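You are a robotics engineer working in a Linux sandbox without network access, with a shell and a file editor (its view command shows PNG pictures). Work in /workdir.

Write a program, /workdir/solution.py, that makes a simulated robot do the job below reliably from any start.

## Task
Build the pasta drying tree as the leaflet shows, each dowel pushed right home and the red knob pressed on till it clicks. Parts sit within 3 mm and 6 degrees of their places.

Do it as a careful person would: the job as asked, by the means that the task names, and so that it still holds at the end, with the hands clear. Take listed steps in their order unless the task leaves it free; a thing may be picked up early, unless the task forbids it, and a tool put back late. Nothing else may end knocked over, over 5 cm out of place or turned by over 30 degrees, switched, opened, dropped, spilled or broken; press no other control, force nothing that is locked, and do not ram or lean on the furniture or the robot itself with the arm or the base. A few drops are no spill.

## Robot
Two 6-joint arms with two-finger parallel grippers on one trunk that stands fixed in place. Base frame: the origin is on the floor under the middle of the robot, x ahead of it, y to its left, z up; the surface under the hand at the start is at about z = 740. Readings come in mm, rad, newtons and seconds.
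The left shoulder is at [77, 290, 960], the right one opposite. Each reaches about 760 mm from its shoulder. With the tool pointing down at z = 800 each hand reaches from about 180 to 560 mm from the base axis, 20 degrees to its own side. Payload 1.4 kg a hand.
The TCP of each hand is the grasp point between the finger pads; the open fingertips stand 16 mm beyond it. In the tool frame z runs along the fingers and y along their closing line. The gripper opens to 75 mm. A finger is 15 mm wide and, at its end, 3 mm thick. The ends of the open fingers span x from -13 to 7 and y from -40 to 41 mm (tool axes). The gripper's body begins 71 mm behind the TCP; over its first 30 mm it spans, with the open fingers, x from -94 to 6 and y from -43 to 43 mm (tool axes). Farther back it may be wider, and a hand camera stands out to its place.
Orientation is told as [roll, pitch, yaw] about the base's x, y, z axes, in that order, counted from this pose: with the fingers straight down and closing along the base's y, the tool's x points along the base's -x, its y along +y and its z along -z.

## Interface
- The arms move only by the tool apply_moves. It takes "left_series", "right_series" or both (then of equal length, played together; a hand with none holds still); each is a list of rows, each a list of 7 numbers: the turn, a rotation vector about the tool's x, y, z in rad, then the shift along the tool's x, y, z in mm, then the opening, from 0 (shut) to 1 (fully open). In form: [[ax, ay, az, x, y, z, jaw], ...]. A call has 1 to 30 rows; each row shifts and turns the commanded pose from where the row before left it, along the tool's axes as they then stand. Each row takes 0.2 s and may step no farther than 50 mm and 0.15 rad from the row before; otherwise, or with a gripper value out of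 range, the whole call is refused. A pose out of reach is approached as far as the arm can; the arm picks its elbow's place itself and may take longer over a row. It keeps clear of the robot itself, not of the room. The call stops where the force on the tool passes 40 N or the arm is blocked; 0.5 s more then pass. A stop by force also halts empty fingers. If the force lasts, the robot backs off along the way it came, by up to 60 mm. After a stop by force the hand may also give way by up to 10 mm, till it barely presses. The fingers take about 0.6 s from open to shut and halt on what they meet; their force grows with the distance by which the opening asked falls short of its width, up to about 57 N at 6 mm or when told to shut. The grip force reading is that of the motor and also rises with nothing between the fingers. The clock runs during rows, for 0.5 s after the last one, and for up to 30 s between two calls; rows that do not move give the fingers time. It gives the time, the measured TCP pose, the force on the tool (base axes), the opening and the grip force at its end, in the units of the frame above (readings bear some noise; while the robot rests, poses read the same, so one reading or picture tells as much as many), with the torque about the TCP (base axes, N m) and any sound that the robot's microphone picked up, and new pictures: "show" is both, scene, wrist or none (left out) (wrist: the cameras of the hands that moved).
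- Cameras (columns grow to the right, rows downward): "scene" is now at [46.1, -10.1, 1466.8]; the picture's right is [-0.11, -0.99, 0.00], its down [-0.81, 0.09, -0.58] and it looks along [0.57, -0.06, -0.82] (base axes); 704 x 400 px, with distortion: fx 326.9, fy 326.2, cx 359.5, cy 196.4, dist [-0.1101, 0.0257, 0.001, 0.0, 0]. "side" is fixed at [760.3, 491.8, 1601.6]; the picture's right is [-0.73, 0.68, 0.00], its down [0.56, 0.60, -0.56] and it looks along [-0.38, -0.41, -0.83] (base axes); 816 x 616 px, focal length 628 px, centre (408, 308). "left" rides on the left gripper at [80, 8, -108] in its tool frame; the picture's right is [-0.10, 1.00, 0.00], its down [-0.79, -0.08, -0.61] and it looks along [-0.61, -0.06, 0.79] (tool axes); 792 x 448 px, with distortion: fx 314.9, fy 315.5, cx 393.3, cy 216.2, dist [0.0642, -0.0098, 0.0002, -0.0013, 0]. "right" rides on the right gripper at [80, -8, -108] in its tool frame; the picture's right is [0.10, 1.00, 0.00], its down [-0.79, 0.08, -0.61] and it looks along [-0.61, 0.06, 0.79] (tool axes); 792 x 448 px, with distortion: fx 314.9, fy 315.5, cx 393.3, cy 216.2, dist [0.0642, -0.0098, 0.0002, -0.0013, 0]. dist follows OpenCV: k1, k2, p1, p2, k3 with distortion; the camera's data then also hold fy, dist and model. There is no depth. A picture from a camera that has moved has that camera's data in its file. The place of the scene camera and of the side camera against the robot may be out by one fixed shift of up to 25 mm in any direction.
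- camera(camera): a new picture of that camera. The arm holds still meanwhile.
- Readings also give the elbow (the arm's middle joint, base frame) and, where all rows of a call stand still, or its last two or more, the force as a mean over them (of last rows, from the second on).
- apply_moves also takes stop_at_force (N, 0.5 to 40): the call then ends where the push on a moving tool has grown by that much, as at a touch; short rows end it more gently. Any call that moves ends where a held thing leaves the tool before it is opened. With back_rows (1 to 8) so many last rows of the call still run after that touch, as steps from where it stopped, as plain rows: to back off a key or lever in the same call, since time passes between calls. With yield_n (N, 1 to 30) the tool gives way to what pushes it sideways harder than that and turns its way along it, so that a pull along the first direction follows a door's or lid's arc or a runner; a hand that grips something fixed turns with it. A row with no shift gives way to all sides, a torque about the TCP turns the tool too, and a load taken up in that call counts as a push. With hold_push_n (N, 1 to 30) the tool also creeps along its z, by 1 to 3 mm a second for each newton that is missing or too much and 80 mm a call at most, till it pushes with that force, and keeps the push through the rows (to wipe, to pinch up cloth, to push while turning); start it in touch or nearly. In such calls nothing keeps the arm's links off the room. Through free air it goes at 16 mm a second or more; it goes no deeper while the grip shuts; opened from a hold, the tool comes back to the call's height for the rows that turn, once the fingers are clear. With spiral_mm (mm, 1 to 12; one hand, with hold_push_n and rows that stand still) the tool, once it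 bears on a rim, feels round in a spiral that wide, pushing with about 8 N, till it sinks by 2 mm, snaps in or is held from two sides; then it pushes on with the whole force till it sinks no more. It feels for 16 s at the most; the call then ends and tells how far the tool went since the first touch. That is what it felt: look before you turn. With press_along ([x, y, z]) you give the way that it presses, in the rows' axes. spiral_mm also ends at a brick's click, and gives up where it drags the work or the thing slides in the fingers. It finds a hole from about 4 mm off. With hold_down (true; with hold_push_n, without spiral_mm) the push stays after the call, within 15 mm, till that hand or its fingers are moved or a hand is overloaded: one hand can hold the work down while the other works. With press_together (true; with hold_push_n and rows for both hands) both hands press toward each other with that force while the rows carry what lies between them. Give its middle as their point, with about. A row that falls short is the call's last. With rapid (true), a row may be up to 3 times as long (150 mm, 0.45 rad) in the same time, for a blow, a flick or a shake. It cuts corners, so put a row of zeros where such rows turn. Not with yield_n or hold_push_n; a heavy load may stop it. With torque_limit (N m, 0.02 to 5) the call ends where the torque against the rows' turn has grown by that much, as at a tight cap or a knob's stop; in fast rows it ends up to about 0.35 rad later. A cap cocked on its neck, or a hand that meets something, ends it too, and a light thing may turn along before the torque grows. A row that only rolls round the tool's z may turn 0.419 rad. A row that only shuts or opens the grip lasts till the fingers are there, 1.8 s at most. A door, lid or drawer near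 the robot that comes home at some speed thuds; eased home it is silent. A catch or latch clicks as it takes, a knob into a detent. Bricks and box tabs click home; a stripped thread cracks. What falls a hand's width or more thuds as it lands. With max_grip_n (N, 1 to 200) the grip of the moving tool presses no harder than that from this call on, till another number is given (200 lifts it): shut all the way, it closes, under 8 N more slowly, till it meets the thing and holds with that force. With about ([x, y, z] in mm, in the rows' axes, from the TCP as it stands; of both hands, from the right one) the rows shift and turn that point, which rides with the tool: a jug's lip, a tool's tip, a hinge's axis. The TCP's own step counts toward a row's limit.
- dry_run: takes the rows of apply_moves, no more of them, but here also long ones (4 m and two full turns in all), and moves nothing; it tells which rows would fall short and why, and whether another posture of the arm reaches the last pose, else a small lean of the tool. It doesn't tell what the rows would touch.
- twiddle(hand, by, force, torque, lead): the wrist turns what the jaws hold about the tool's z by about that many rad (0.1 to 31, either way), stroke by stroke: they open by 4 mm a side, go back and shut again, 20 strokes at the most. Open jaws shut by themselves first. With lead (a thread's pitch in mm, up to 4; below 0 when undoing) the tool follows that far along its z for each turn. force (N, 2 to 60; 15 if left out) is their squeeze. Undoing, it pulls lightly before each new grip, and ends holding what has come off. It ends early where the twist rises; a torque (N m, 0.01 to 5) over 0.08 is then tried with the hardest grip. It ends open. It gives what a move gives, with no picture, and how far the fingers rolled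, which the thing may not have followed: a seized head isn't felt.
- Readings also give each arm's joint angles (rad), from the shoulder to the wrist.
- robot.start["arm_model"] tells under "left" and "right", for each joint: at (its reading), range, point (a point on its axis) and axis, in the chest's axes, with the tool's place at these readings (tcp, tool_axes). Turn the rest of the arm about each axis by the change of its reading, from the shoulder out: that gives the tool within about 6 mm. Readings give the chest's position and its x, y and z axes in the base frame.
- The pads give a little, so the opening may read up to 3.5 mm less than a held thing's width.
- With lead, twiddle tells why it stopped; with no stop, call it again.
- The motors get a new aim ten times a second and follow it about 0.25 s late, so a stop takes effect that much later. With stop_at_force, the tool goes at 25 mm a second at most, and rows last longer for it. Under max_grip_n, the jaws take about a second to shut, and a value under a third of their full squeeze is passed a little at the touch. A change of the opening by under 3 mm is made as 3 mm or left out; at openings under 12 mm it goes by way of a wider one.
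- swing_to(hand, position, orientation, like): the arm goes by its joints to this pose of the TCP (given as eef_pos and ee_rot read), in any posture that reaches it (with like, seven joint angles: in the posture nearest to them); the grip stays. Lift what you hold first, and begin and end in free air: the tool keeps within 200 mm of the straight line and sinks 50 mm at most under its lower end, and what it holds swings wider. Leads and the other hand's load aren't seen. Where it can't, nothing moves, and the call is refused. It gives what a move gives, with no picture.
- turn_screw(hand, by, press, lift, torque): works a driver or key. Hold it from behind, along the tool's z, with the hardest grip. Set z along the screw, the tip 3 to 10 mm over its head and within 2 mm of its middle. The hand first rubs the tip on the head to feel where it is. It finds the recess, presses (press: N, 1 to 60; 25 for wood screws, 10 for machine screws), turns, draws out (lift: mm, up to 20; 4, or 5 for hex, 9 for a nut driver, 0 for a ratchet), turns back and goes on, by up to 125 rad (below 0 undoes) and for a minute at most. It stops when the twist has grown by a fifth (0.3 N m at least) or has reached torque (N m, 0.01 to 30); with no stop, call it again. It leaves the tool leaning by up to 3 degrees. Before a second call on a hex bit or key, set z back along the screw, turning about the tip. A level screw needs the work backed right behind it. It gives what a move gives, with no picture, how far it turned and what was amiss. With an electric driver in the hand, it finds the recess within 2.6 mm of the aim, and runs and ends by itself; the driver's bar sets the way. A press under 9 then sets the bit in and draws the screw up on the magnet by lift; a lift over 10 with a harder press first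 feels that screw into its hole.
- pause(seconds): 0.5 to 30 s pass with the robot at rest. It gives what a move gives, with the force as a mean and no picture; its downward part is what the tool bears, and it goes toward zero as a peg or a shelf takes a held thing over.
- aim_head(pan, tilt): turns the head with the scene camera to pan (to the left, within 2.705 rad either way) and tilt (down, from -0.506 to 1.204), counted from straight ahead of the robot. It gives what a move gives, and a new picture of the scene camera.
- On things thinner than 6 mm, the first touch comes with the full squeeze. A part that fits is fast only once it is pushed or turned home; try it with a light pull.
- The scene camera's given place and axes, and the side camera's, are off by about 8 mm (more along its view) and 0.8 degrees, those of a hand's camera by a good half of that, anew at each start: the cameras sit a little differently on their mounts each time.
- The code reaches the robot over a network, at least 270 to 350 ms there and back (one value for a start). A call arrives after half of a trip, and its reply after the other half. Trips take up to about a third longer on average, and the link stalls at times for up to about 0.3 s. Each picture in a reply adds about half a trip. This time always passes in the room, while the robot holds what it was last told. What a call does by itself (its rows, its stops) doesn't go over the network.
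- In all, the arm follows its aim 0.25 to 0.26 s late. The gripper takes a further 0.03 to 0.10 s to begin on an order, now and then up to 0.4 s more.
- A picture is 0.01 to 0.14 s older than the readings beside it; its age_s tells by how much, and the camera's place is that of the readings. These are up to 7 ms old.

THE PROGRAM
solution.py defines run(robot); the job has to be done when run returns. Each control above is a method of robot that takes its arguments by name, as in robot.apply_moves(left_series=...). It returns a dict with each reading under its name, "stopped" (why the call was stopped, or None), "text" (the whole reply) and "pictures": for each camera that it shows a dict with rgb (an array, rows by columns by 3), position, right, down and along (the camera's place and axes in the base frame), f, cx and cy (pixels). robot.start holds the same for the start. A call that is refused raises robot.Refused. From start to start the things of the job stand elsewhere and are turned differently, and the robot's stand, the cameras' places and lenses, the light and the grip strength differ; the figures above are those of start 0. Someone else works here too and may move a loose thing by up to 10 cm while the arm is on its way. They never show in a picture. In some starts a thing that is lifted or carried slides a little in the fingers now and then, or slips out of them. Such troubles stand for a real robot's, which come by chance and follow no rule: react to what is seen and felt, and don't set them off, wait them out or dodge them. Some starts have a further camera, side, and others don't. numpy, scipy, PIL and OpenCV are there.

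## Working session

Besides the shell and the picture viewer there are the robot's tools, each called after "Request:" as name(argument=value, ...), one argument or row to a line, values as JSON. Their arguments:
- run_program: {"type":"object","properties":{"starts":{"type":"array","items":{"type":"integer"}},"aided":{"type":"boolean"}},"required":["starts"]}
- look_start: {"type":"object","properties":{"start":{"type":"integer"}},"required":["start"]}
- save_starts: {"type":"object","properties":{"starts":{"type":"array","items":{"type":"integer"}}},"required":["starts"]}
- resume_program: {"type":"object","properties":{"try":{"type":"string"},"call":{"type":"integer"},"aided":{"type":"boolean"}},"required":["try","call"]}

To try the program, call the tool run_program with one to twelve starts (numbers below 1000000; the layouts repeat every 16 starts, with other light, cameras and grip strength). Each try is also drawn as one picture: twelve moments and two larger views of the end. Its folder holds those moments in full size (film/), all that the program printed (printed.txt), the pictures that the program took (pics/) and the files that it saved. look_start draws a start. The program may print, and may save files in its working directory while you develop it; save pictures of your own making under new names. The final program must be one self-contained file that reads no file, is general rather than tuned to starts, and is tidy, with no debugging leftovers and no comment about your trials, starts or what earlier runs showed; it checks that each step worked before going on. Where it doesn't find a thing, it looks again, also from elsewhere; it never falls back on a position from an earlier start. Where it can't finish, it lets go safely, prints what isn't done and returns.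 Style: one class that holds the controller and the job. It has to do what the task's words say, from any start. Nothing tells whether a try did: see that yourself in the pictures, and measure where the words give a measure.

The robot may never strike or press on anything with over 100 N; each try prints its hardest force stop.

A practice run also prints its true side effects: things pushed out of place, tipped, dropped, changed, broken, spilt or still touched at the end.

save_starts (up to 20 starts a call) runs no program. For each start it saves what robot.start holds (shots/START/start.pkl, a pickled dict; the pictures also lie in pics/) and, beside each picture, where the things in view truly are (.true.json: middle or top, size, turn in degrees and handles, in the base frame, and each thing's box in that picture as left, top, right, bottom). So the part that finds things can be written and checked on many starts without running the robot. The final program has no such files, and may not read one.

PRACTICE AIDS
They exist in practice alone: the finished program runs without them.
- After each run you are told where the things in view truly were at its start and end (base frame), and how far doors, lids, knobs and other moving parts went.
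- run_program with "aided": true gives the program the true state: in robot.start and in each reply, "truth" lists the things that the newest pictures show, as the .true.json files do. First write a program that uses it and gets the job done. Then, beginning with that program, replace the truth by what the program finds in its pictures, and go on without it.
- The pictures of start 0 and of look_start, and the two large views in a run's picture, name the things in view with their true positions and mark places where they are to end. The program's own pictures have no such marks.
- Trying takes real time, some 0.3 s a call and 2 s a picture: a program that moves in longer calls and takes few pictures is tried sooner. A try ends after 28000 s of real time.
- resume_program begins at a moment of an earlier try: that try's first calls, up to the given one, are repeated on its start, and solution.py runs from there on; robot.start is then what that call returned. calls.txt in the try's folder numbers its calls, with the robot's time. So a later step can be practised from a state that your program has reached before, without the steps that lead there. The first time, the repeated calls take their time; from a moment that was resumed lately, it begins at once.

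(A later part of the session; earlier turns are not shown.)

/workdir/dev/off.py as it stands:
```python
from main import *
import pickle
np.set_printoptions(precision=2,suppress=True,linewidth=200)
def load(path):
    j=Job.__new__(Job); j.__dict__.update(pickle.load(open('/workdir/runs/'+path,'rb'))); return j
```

```bash
cd /workdir; ls runs/046_start114 runs/046_start114/pics; cat runs/046_start114/printed.txt; cat runs/046_start114/calls.txt | head -60; cat dev/t13.py; cat dev/replay.py
```

```text
runs/046_start114:
calls.txt
film
film.png
pics
printed.txt
solution.py

runs/046_start114/pics:
000_left.json
000_left.png
000_right.json
000_right.png
000_scene.json
000_scene.png
000_side.json
000_side.png
002_left.json
002_left.png
005_left.json
005_left.png
007_right.json
007_right.png
010_right.json
010_right.png
011_scene.json
011_scene.png
012_scene.json
012_scene.png
015_right.json
015_right.png
017_right.json
017_right.png
020_right.json
020_right.png
024_scene.json
024_scene.png
025_scene.json
025_scene.png
026_scene.json
026_scene.png
027_scene.json
027_scene.png
029_right.json
029_right.png
033_left.json
033_left.png
037_right.json
037_right.png
041_left.json
041_left.png
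045_scene.json
045_scene.png
046_scene.json
046_scene.png
047_scene.json
047_scene.png
048_scene.json
048_scene.png
050_right.json
050_right.png
054_left.json
054_left.png
058_right.json
058_right.png
062_left.json
062_left.png
065_scene.json
065_scene.png
066_scene.json
066_scene.png
067_scene.json
067_scene.png
068_scene.json
068_scene.png
070_right.json
070_right.png
074_left.json
074_left.png
078_right.json
078_right.png
082_left.json
082_left.png
084_scene.json
084_scene.png
085_scene.json
085_scene.png
086_scene.json
086_scene.png
087_scene.json
087_scene.png
089_right.json
089_right.png
093_left.json
093_left.png
096_right.json
096_right.png
100_left.json
100_left.png
102_scene.json
102_scene.png
103_scene.json
103_scene.png
104_scene.json
104_scene.png
105_scene.json
105_scene.png
107_right.json
107_right.png
110_left.json
110_left.png
114_right.json
114_right.png
118_left.json
118_left.png
120_scene.json
120_scene.png
121_scene.json
121_scene.png
122_scene.json
122_scene.png
123_scene.json
123_scene.png
125_right.json
125_right.png
128_left.json
128_left.png
132_right.json
132_right.png
135_left.json
135_left.png
138_scene.json
138_scene.png
139_scene.json
139_scene.png
140_scene.json
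140_scene.png
141_scene.json
141_scene.png
143_right.json
143_right.png
146_left.json
146_left.png
150_right.json
150_right.png
153_left.json
153_left.png
155_scene.json
155_scene.png
156_scene.json
156_scene.png
157_scene.json
157_scene.png
158_scene.json
158_scene.png
160_right.json
160_right.png
163_left.json
163_left.png
167_right.json
167_right.png
170_left.json
170_left.png
172_scene.json
172_scene.png
173_scene.json
173_scene.png
174_scene.json
174_scene.png
175_scene.json
175_scene.png
177_right.json
177_right.png
180_left.json
180_left.png
183_right.json
183_right.png
187_left.json
187_left.png
189_scene.json
189_scene.png
190_scene.json
190_scene.png
191_scene.json
191_scene.png
192_scene.json
192_scene.png
194_right.json
194_right.png
197_left.json
197_left.png
200_right.json
200_right.png
204_left.json
204_left.png
Trouble with the foot bar: the knob is not where it was
Trouble with the foot bar: the knob is nowhere to be seen
Trouble with the foot bar: the knob is nowhere to be seen
Trouble with the foot bar: the knob is nowhere to be seen
Trouble with the foot bar: the knob is nowhere to be seen
Trouble with the foot bar: the knob is nowhere to be seen
Not done: the foot bar, the cross bar, the plain post, the drilled post, dowel 1, dowel 2, dowel 3, dowel 4, dowel 5, dowel 6, dowel 7, dowel 8, the knob.
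1 2.8 s apply_moves
2 3.1 s camera
3 6.1 s apply_moves
4 6.5 s camera
5 9.7 s apply_moves
6 10.0 s camera
7 12.8 s apply_moves
8 13.1 s camera
9 15.3 s aim_head
10 16.8 s aim_head
11 27.2 s apply_moves
12 27.5 s camera
13 31.3 s apply_moves
14 31.6 s camera
15 36.7 s apply_moves
16 37.1 s camera
17 41.1 s apply_moves
18 45.1 s apply_moves
19 46.5 s aim_head
20 48.8 s aim_head
21 51.3 s aim_head
22 53.5 s aim_head
23 56.8 s apply_moves
24 57.1 s camera
25 60.6 s apply_moves
26 63.9 s apply_moves
27 64.3 s camera
28 67.9 s apply_moves
29 72.5 s apply_moves
30 72.8 s camera
31 78.1 s apply_moves
32 82.9 s apply_moves
33 83.3 s camera
34 88.4 s apply_moves
35 89.7 s aim_head
36 91.9 s aim_head
37 94.5 s aim_head
38 96.7 s aim_head
39 100.0 s apply_moves
40 100.3 s camera
41 103.7 s apply_moves
42 107.0 s apply_moves
43 107.4 s camera
44 111.0 s apply_moves
45 115.7 s apply_moves
46 116.1 s camera
47 121.3 s apply_moves
48 126.0 s apply_moves
49 126.3 s camera
50 131.4 s apply_moves
51 132.7 s aim_head
52 135.1 s aim_head
53 137.6 s aim_head
54 139.9 s aim_head
55 143.1 s apply_moves
56 143.5 s camera
57 146.9 s apply_moves
58 150.2 s apply_moves
59 150.6 s camera
60 154.2 s apply_moves
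from replay import *
import json
from PIL import Image
x,y=np.meshgrid(np.arange(100,1100,10.),np.arange(-900,900,10.))
f=sorted(glob.glob('/workdir/runs/044_start32/see_*_1.pkl'))[0]
for d in sorted(glob.glob(f'/workdir/runs/{sys.argv[1]}')):
    p=sorted(glob.glob(d+'/pics/*_scene.png'))[1]; pic=json.load(open(p[:-3]+'json')); pic['rgb']=np.array(Image.open(p).convert('RGB'))
    j,v,n,t=get('044_start32',f[-10:-6]); j.lost=set(KINDS); view=view_of('scene',pic); j.values['neck']=view.given
    j.find_table(view); ins=j.inside_table(np.stack([x,y],-1))>0; j.pick_out(view)
    print(d[-8:],np.ptp(x[ins]),np.ptp(y[ins]),ins.sum(),sorted(j.lost))
"""replay.py RUN CALL[_k] ... : redoes a look with the present code and draws it to /tmp/m.png"""
import sys,glob,time
from off import *
class Re(Job):
    def fit(s,sights):
        super().fit(sights)
        for x in sights:
            if len(x.picks): x.hits=(x.trust/(1+(x.errors/2)**4)).max(1)>0.25
    def support(s,name,sights):
        v=s.sup[name]=super().support(name,sights); s.first.setdefault(name,[Box(view=x.view,pixels=x.line.pixels,hits=x.hits) for x in sights]); s.final[name]=[Box(view=x.view,pixels=x.line.pixels,hits=x.hits) for x in sights]; return v
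def unpack(v):
    v=Box(**v); v.image=cv2.imdecode(v.image,1).astype(np.float32)
    red,_,blue=np.moveaxis(np.log(v.image+15),-1,0); v.tone=red-blue+0.5*np.minimum(blue,4.3); return v
def get(run,call):
    call=str(call); n,k=(call.split('_')+['1'])[:2]
    d=pickle.load(open(glob.glob(f'/workdir/runs/{run}/see_{int(n):04d}_{k}.pkl')[0],'rb'))
    j=Re.__new__(Re); j.left_at,j.dropped,j.refuted,j.origins={},set(),[],{}; j.__dict__.update(d['state']); j.sup={}; j.drawn=[]; j.first={}; j.final={}
    return j,[unpack(v) for v in d['views']],d['names'],d['truth']
def draw(j,views,z=2):
    out=[]
    for view in views:
        im=cv2.resize(np.clip(view.image,0,255).astype(np.uint8),None,fx=z,fy=z,interpolation=cv2.INTER_CUBIC)
        for xs in j.final.values():
            for x in xs:
                if x.view is view:
                    for p,hit in zip(x.pixels,x.hits):
                        cv2.circle(im,tuple(int(v) for v in np.round(((p+0.5)*z-0.5)*16)),14,(0,255,0) if hit else (255,0,255),-1,cv2.LINE_AA,4)
        out.append(im if view.camera=='scene' else im[::-1,::-1])
    return out
def show(ims,cols=2,width=1740):
    w=width//cols; h=int(w*448/792); W=np.zeros((h*((len(ims)+cols-1)//cols),w*cols,3),np.uint8)
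    for k,im in enumerate(ims): W[h*(k//cols):h*(k//cols+1),w*(k%cols):w*(k%cols+1)]=cv2.resize(np.ascontiguousarray(im),(w,h),interpolation=cv2.INTER_AREA)
    cv2.imwrite('/tmp/m.png',W[...,::-1])
def misses(j):
    return ' | '.join(f"{n} {j.miss(n,(JOINS[n].base if n in JOINS else 'drilled'),j.seats[n])[:3].round(1)}" for n in j.seats if n in j.things())
if __name__=='__main__':
    ims=[]
    for call in sys.argv[2:]:
        j,views,names,truth=get(sys.argv[1],call); t=time.time()
        seen=j.see(views,names)
        print(call,f'{time.time()-t:.1f}s',' '.join(f'{n.replace("dowel ","d")}={100*v:.0f}' for n,v in sorted(j.sup.items())))
        ims+=draw(j,views)
    show(ims,2 if len(ims)>1 else 1,1740 if len(ims)>1 else 1400)
```

```bash
cd /workdir/dev; cat src/75_carry* ; cat src/85_job* src/90_run*
```

```text
    # ------------------------------------------------------------------------------------------ planning

    def ease(self, hand, holds, opening, layout, away, touch=()):
        """The cost of each of these poses for a hand that comes along its fingers, and can go by the vector away."""
        joints = self.posture(hand, np.array([holds, holds @ shift(z=-STAND_OFF), frame(away) @ holds]))
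        costs, reached = np.full(holds.shape[:-2], np.inf), leeway(joints).min(0) > 0.02
        if reached.any():
            room = self.room(hand, joints[:2, reached], opening, layout, touch=touch).min(0)
            costs[reached] = np.where(room > 1, strain(joints[:, reached]).mean(0) + np.clip(10 - room, 0, None) / 10, np.inf)
        for bad in self.bad_holds:
            costs += 2 * (np.abs((holds - bad) * (60, 60, 60, 1)).max((-1, -2)) < 8)
        return costs

    def plan(self, name, goals, costs=0.0, away=LIFT * Z, hands=HANDS, grips=None, pose=None):
        """The best hand and grip for taking a thing to one of the goals, or None. costs are added by goal and grip."""
        grips, twins, plans = grips or GRIPS[name], KINDS[name].twins, []
        pose = self.pose(name) if pose is None else pose
        for hand in [hand for hand in self.free_hands() if hand in hands]:
            holds = (pose @ twins)[:, None] @ grips.poses
            taking = self.ease(hand, holds, grips.opening, {**self.layout(), name: pose}, LIFT * Z, [name])
            usable = np.isfinite(taking).any(0)
            if usable.any() and len(goals):
                putting = np.full((len(goals), len(usable)), np.inf)
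                putting[:, usable] = self.ease(hand, goals[:, None] @ grips.poses[usable], grips.opening, self.layout(name), away)
                putting += costs
                totals = grips.costs + taking.min(0) + putting.min(0)
                best = np.argmin(totals)
                plans.append(Box(hand=hand, grip=grips.poses[best], width=grips.widths[best], weak=grips.weak[best],
                                 opening=grips.opening, cost=totals[best], twin=twins[np.argmin(taking[:, best])],
                                 goal=np.argmin(putting[:, best])))
        return min((plan for plan in plans if np.isfinite(plan.cost)), key=lambda plan: plan.cost, default=None)

    def clearance(self, balls, layout):
        """How far sets of balls keep from the things of a layout and from the table's edge."""
        edge = (self.inside_table(balls) - balls[..., 3]).min(-1) + 20
        return np.min([edge, gap_to_box(balls, *ROBOT_PLATE), *gaps_to_things(balls, layout)], 0)

    def free_places(self, name, stance):
        """Poses in which a thing can rest off the building site: first those that are handy and far from the table's edge."""
        x, y, turns = mesh(np.arange(230, 560, 30), np.arange(-500, 301, 30), np.arange(0, 360, 30) * DEGREE)
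        poses = shift(x, y, TABLE) @ spin(Z, turns) @ shift(*-carry(stance, KINDS[name].middle)[:2]) @ stance
        balls = place_balls(poses, KINDS[name].balls)
        room = self.clearance(balls, self.layout(name))
        free = (room > 30) & ((length(balls[..., :2] - self.site) - balls[..., 3]).min(-1) > KEEP_OFF.get(name, SITE_RADIUS) + 10)
        shoulder = SHOULDER[PUSHER if name in DOWELS else HOLDER]
        costs = (np.abs(length(np.c_[x, y] - shoulder[:2]) - 330) / 60 + np.clip(80 - room, 0, None) / 20
                 + np.clip(170 - self.inside_table(np.c_[x, y]), 0, None) / 35 + length(np.c_[x, y] - self.pose(name)[:2, 3]) / 300)
        return poses[[k for k in np.argsort(costs, kind='stable') if free[k]]]

    # ------------------------------------------------------------------------------------------ carrying

    def take_hold(self, name, plan):
        """Closes a hand on a thing, looking at it on the way in."""
        hand = plan.hand
        self.park(OTHER[hand])
        self.relabel(name, plan.twin)
        self.jaw[hand] = plan.opening
        self.travel(hand, self.posture(hand, self.pose(name) @ plan.grip @ shift(z=-STAND_OFF)))
        self.confirm([name], hand)
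        self.slide(hand, self.pose(name) @ plan.grip @ shift(z=-22))
        self.confirm([name], hand)
        self.bad_holds.append(self.pose(name) @ plan.grip)
        self.nudge(hand, self.pose(name) @ plan.grip, 1.2)
        if length(self.miss(f'{hand} hand', name, plan.grip)[:3]) > 6:
            raise RuntimeError(f'the hand does not get to the {KINDS[name].label}')
        self.taken[hand] = Box(name=name, plan=plan, origin=self.pose(name), join=None)
        self.set_jaws(hand, 0.0)
        if not self.holds(hand):
            raise RuntimeError(f'the fingers missed the {KINDS[name].label}')
        self.bad_holds.pop()

    def holds(self, hand):
        width = self.taken[hand].plan.width
        return width - 5 < self.gap[hand] < width + 3

    def check_load(self, hand, *cameras):
        """Makes sure that a thing is still in the fingers, and measures how it lies in them."""
        name = self.taken[hand].name
        if not self.holds(hand):
            raise RuntimeError(f'the {KINDS[name].label} has slipped out')
        self.loosen(name, spread(1.5, 1.5))
        self.confirm([name], *cameras)

    def can_put(self, hand, poses):
        """At which of these poses the hand can leave the thing that it holds, as that now lies in the fingers."""
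        held = self.taken[hand]
        joints = self.posture(hand, self.holding(hand, poses))
        return self.room(hand, joints, held.plan.opening, self.layout(held.name)) > 0

    def check_grip(self, hand, pose):
        """Gives up the step if a thing has slid so far in the fingers that it cannot be put at this pose."""
        held = self.taken[hand]
        slid = twist_of(self.values[held.name] @ held.plan.grip)
        if length(slid * (1, 1, 1, 50, 50, 50)) > 6 and not self.can_put(hand, pose):
            raise RuntimeError(f'the {KINDS[held.name].label} has slid too far in the fingers')

    def pick_up(self, name, plan):
        self.take_hold(name, plan)
        self.origins.setdefault(name, self.pose(name))
        self.hang(name, f'{plan.hand} hand')
        self.nudge(plan.hand, shift(z=LIFT) @ self.pose(f'{plan.hand} hand'), 5.0)
        self.check_load(plan.hand, plan.hand)

    def let_go(self, hand):
        """Opens the fingers and draws them back."""
        held = self.taken.pop(hand)
        self.left_at[held.name] = self.pose(f'{hand} hand')[:3, 3]
        self.set_jaws(hand, held.plan.opening)
        back = self.pose(f'{hand} hand') @ shift(z=-STAND_OFF)
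        if leeway(self.posture(hand, back)) > -0.04:
            self.slide(hand, back, 20)
        self.trim[hand] = np.zeros(6)

    def holding(self, hand, pose):
        """The pose of a hand at which the thing that it holds has this pose."""
        return pose @ inverse(self.values[self.taken[hand].name])

    def ground(self, name, pose):
        """Tells the filter that a thing now rests on the table, as it would at this pose."""
        self.uproot(name, None)
        self.loosen(name, spread(2, 2))
        self.rest(name, pose, 0.05)

    def set_down(self, hand, pose):
        """Puts a held thing down. One that has slid too far for that is righted by its touching down."""
        held = self.taken[hand]
        self.travel(hand, self.posture(hand, shift(z=LIFT) @ pose @ held.plan.grip))
        self.loosen(held.name, spread(1.5, 1.5))
        self.follow([held.name], hand)
        goal = self.holding(hand, pose) if self.can_put(hand, pose) else pose @ held.plan.grip
        self.nudge(hand, shift(z=6) @ goal, 1.5)
        self.slide(hand, shift(z=-3) @ goal, 5)
        self.follow([held.name], hand)
        self.ground(held.name, pose)
        self.let_go(hand)
        self.confirm([held.name], hand)

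    def is_handy(self, name, pose):
        """Whether a part that lay at this pose could be taken from there to where it belongs."""
        goals = shift(*self.site, TABLE + HEIGHTS[name]) @ SPINS if name in HEIGHTS else pose @ KINDS[name].twins
        hands = [PUSHER] if name in DOWELS else [HOLDER] if name == 'knob' else HANDS
        return self.plan(name, goals, hands=hands, pose=pose) is not None

    def berths(self, name):
        """For a dowel, its poses in the free places on its rest from which one has been taken before."""
        poses = np.reshape([pose for other, pose in self.origins.items() if name in DOWELS and other in DOWELS], (-1, 4, 4))
        poses = poses[self.clearance(place_balls(poses, DOWEL.balls), self.layout(name, 'rack')) > 15]
        return (poses[:, None] @ DOWEL.twins).reshape(-1, 4, 4)

    def ways_aside(self, name, pose, grips):
        """Yields plans for moving a thing to a free place, each with that place; those to a handy place come first."""
        berths = self.berths(name)
        plan = self.plan(name, berths, grips=grips) if len(berths) else None
        if plan:
            yield plan, berths[plan.goal]
        places, others = self.free_places(name, pose), []
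        for goals in np.array_split(np.vstack([places[:360], places[360::5]]), 50):
            plan = self.plan(name, goals, grips=grips)
            if plan:
                others.append((plan, goals[plan.goal]))
                goals = goals[[self.is_handy(name, goal) for goal in goals]]
                plan = self.plan(name, goals, grips=grips)
            if plan:
                yield plan, goals[plan.goal]
        yield from others

    def resting_poses(self, name):
        """How a thing may be put down: as it should rest, or else in a way from which that can be reached."""
        now = self.pose(name)
        if name in DOWELS:
            return [shift(z=5) @ LAID]
        if name in POSTS and not stands(now):
            return [frame(), TOPPLED @ spin(Z, wrapped(heading(now[2, :2]), np.pi / 4) - heading(now[2, :2]))]
        if name == 'knob' and not stands(now):
            return [frame(), ROLLED, ROLLED @ FLIP]
        if name == 'cross' and not stands(now):
            return [frame(), on_edge(40 * DEGREE) @ (frame() if now[2, 0] < 0 else FLIP)]
        return [frame()]

    def put_aside(self, name):
        """Moves a thing to a free place, and rights it as far as it can."""
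        self.make_sure(name)
        for pose in self.resting_poses(name):
            for grips in MOVING_GRIPS[name]:
                for plan, place in self.ways_aside(name, pose, grips):
                    self.pick_up(name, plan)
                    return self.set_down(plan.hand, place)
        self.tow(name)

    def hooks(self, hand, name, end):
        """The best way for a fingertip to get behind one end of a bar and draw it towards the site: its cost and poses."""
        pose, (centre, half) = self.pose(name), KINDS[name].boxes[0]
        outward = end * pose[:3, np.argmax(half)]
        far = np.cross(Z, outward) * np.sign(np.cross(Z, outward) @ (pose[:3, 3] - (*BEST_SITE, TABLE)))
        corner = carry(pose, centre[:3, 3]) + half.max() * outward + np.median(half) * far
        insets, sides, yaws, pitches, rolls = mesh((-4, 0, 6, 15), (-1, 1), *(np.arange(*span) * DEGREE for span in (
            (-42, 43, 7), (-40, 81, 5), (-75, 76, 15))))
        holds = (frame(corner + 16 * far - np.outer(insets, outward)) @ hand_down(pitches, heading(corner - SHOULDER[hand]) + yaws)
                 @ spin(Z, rolls) @ shift(-2, sides * (FULL_GAP / 2 + 1), -13))
        moves = np.array([14 * outward + LIFT * Z, 14 * outward, 0 * Z, -30 * far - 22 * outward, -130 * far - 50 * outward])
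        reached = np.flatnonzero(leeway(self.posture(hand, frame(moves[:2, None]) @ holds)).min(0) > 0.03)
        reached = reached[self.room(hand, self.posture(hand, holds[reached]), FULL_GAP, {name: pose}) > 0]
        ways = frame(moves[:, None]) @ holds[reached]
        joints = self.posture(hand, ways)
        room = self.room(hand, joints, FULL_GAP, self.layout(name)).min(0)
        costs = np.where(room > 4, strain(joints).mean(0) + np.clip(10 - room, 0, None) / 4 - insets[reached] / 5, np.inf)
        return (costs.min(), hand, inverse(pose) @ ways[:, np.argmin(costs)]) if len(costs) else (np.inf, hand, None)

    def tow(self, name):
        """Draws a bar or a fallen post that no hand can grip towards the site, with a fingertip hooked behind one of its ends."""
        ways = [self.hooks(hand, name, end) for hand in self.free_hands() for end in (-1, 1)
                if name in BARS or name in POSTS and not stands(self.pose(name))]
        cost, hand, way = min(ways, key=lambda entry: entry[0], default=(np.inf, None, None))
        if not np.isfinite(cost):
            raise RuntimeError(f'no hand reaches the {KINDS[name].label}')
        self.park(OTHER[hand])
        self.jaw[hand] = FULL_GAP
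        self.travel(hand, self.posture(hand, self.pose(name) @ way[0]))
        self.confirm([name], hand)
        self.nudge(hand, self.pose(name) @ way[1], 1.5)
        self.confirm([name], hand)
        way = self.pose(name) @ way
        self.lost.add(name)
        for pose in (*way[2:], shift(z=LIFT) @ way[-1]):
            self.slide(hand, pose, 8)

    def fetch(self, name, goals, **options):
        """Picks a thing up with a grip that suits one of the goals; if need be it is first laid down more handily."""
        for _ in range(5):
            self.make_sure(name)
            plan = self.plan(name, goals, **options)
            if plan:
                self.pick_up(name, plan)
                return plan
            self.put_aside(name)
        raise RuntimeError(f'there is no grip on the {KINDS[name].label}')

    # ------------------------------------------------------------------------------------------ the steps

    def choose_site(self):
        """Picks where the tree is to stand: handy for both arms, clear of the fixed things, with few parts in the way."""
        self.make_sure('foot')
        sites = np.column_stack(mesh(np.arange(360, 451, 10), np.arange(-140, 11, 10))).astype(float)
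        middles = np.array([[[*site, TABLE, 0]] for site in sites])
        layout = self.layout()
        fixed = {name: pose for name, pose in layout.items() if name in ('rack', 'leaflet', *DOWELS)}
        costs = length((sites - BEST_SITE) / (30, 45)) ** 2 + np.clip(SITE_RADIUS - self.clearance(middles, fixed), 0, None) / 3
        for name, distance in KEEP_OFF.items():
            costs += 0.4 * (length(sites - layout[name][:2, 3]) < distance)
        self.site = sites[np.argmin(costs)]

    def clear_site(self, *but):
        """Moves the loose parts that are in the tree's way or would be out of reach once it stands, and fallen dowels."""
        for name in [name for name in self.loose() if name not in BARS + but]:
            pose = self.pose(name)
            if name in DOWELS and self.racked(pose):
                continue
            near = length(carry(pose, KINDS[name].balls[:, :3])[:, :2] - self.site).min() < KEEP_OFF.get(name, SITE_RADIUS)
            if near or name in self.dropped.intersection(DOWELS) or not self.is_handy(name, pose):
                self.put_aside(name)

    def lay_foot(self):
        """Clears the site and lays the foot bar on it."""
        for name in ('cross', *POSTS, 'knob'):
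            if name not in self.things():
                self.make_sure(name)
        self.choose_site()
        self.clear_site()
        turns = np.arange(0, 360, 10) * DEGREE
        goals = shift(*self.site, TABLE) @ spin(Z, turns)
        if self.clearance(place_balls(goals, FOOT.balls), self.layout('foot')).max() < 20:
            self.put_aside('cross')
        room = self.clearance(place_balls(goals, FOOT.balls), self.layout('foot'))
        costs = np.where(room > 15, np.clip(50 - room, 0, None) / 25 + 0.5 * np.cos(turns - PUSH_HEADING) ** 2, np.inf)
        plan = self.fetch('foot', goals, costs=costs[:, None])
        self.set_down(plan.hand, goals[plan.goal])

    def add_part(self, name):
        if HOLDER in self.taken:
            self.release_tree()
        self.glance()
        self.make_sure('foot')
        if name == 'cross' and name in self.loose() and length(self.pose('foot')[:2, 3] - self.site) > 25:
            self.lay_foot()
        self.clear_site(name)
        costs = 0.0
        if name == 'drilled':
            holes = self.pose('plain') @ JOINS[name].seats @ MOUTHS[0]
            costs = 0.3 * np.abs(wrapped(heading(holes[:, :3, 2]) - PUSH_HEADING))[:, None]
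        self.mount(name, JOINS[name], costs)

    def steps(self):
        steps = [('finding the parts', self.get_ready), ('the foot bar', self.lay_foot)]
        steps += [(f'the {KINDS[name].label}', partial(self.add_part, name)) for name in ('cross', *POSTS)]
        steps += [(f'dowel {hole + 1}', partial(self.add_dowel, hole)) for hole in range(8)]
        return steps + [('the knob', partial(self.add_part, 'knob'))]

    def give_back(self, hand):
        """Lets go of a thing where that is safe: on the table, in its joint, or back where it was taken from."""
        name, join = self.taken[hand].name, self.taken[hand].join
        miss = self.miss(name, join.base, self.seats[name]) if join else np.full(6, np.inf)
        entered = join.depth - miss[2] if length(miss[:2]) < 6 else -np.inf
        if not self.holds(hand):
            self.dropped.add(name)
        if self.parents[name] != f'{hand} hand':
            self.let_go(hand)
        elif self.riders(name) != [name]:
            self.release_tree()
        elif join and (entered > 11 or not self.holds(hand)):
            self.lodge(name, join, join.depth - (entered if self.holds(hand) else 7))
            self.let_go(hand)
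            self.lost.update(self.follow([name], *HANDS))
        elif not self.holds(hand):
            self.hang(name, None)
            self.lost.add(name)
            self.let_go(hand)
        else:
            if entered > -30:
                self.taken[hand].join = None
                self.advance(hand, (entered + 35) * (self.pose(join.base) @ self.seats[name])[:3, 2])
            self.park(OTHER[hand])
            self.set_down(hand, self.taken[hand].origin)

    def recover(self):
        """Frees both hands after a failed step, and looks anew where everything is."""
        self.relax()
        for hand in (PUSHER, HOLDER):
            if hand in self.taken:
                self.give_back(hand)
            self.withdraw(hand)
        self.unchecked.update(self.loose())
        self.survey()
        for name in self.dropped.intersection(self.loose()):
            self.inspect(name)

    def attempt(self, label, step):
        for tried in range(TRIES):
            try:
                if tried:
                    self.recover()
                step()
                return True
            except Exception as trouble:
                print(f'Trouble with {label}: {trouble}')
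        return False

    def finish(self):
        """Leaves the hands empty and clear of the work."""
        if self.taken:
            self.recover()
        for hand in HANDS:
            self.park(hand)

    def run(self):
        steps = self.steps()
        for number, (label, step) in enumerate(steps):
            if not self.attempt(label, step):
                print('Not done: ' + ', '.join(label for label, _ in steps[number:]) + '.')
                break
        self.attempt('clearing the hands', self.finish)


def run(robot):
    Job(robot).run()
```

```bash
cd /workdir/dev; cat > /tmp/mm.py <<'E'
import sys,cv2,numpy as np
d=sys.argv[1]; ims=[]
for n in sys.argv[2:]:
    im=cv2.imread(f'/workdir/runs/{d}/pics/{n}.png')
    if 'scene' not in n and 'side' not in n: im=im[::-1,::-1]
    im=cv2.resize(np.ascontiguousarray(im),(792,448)); cv2.putText(im,n,(5,20),0,0.7,(0,255,255),2); ims.append(im)
while len(ims)%2: ims.append(ims[0]*0)
cv2.imwrite('/tmp/m.png',np.vstack([np.hstack(ims[i:i+2]) for i in range(0,len(ims),2)]))
E
python3 /tmp/mm.py 046_start114 012_scene 024_scene 020_right 029_right 037_right 041_left 000_side 015_right
```

```text
(no output)
```

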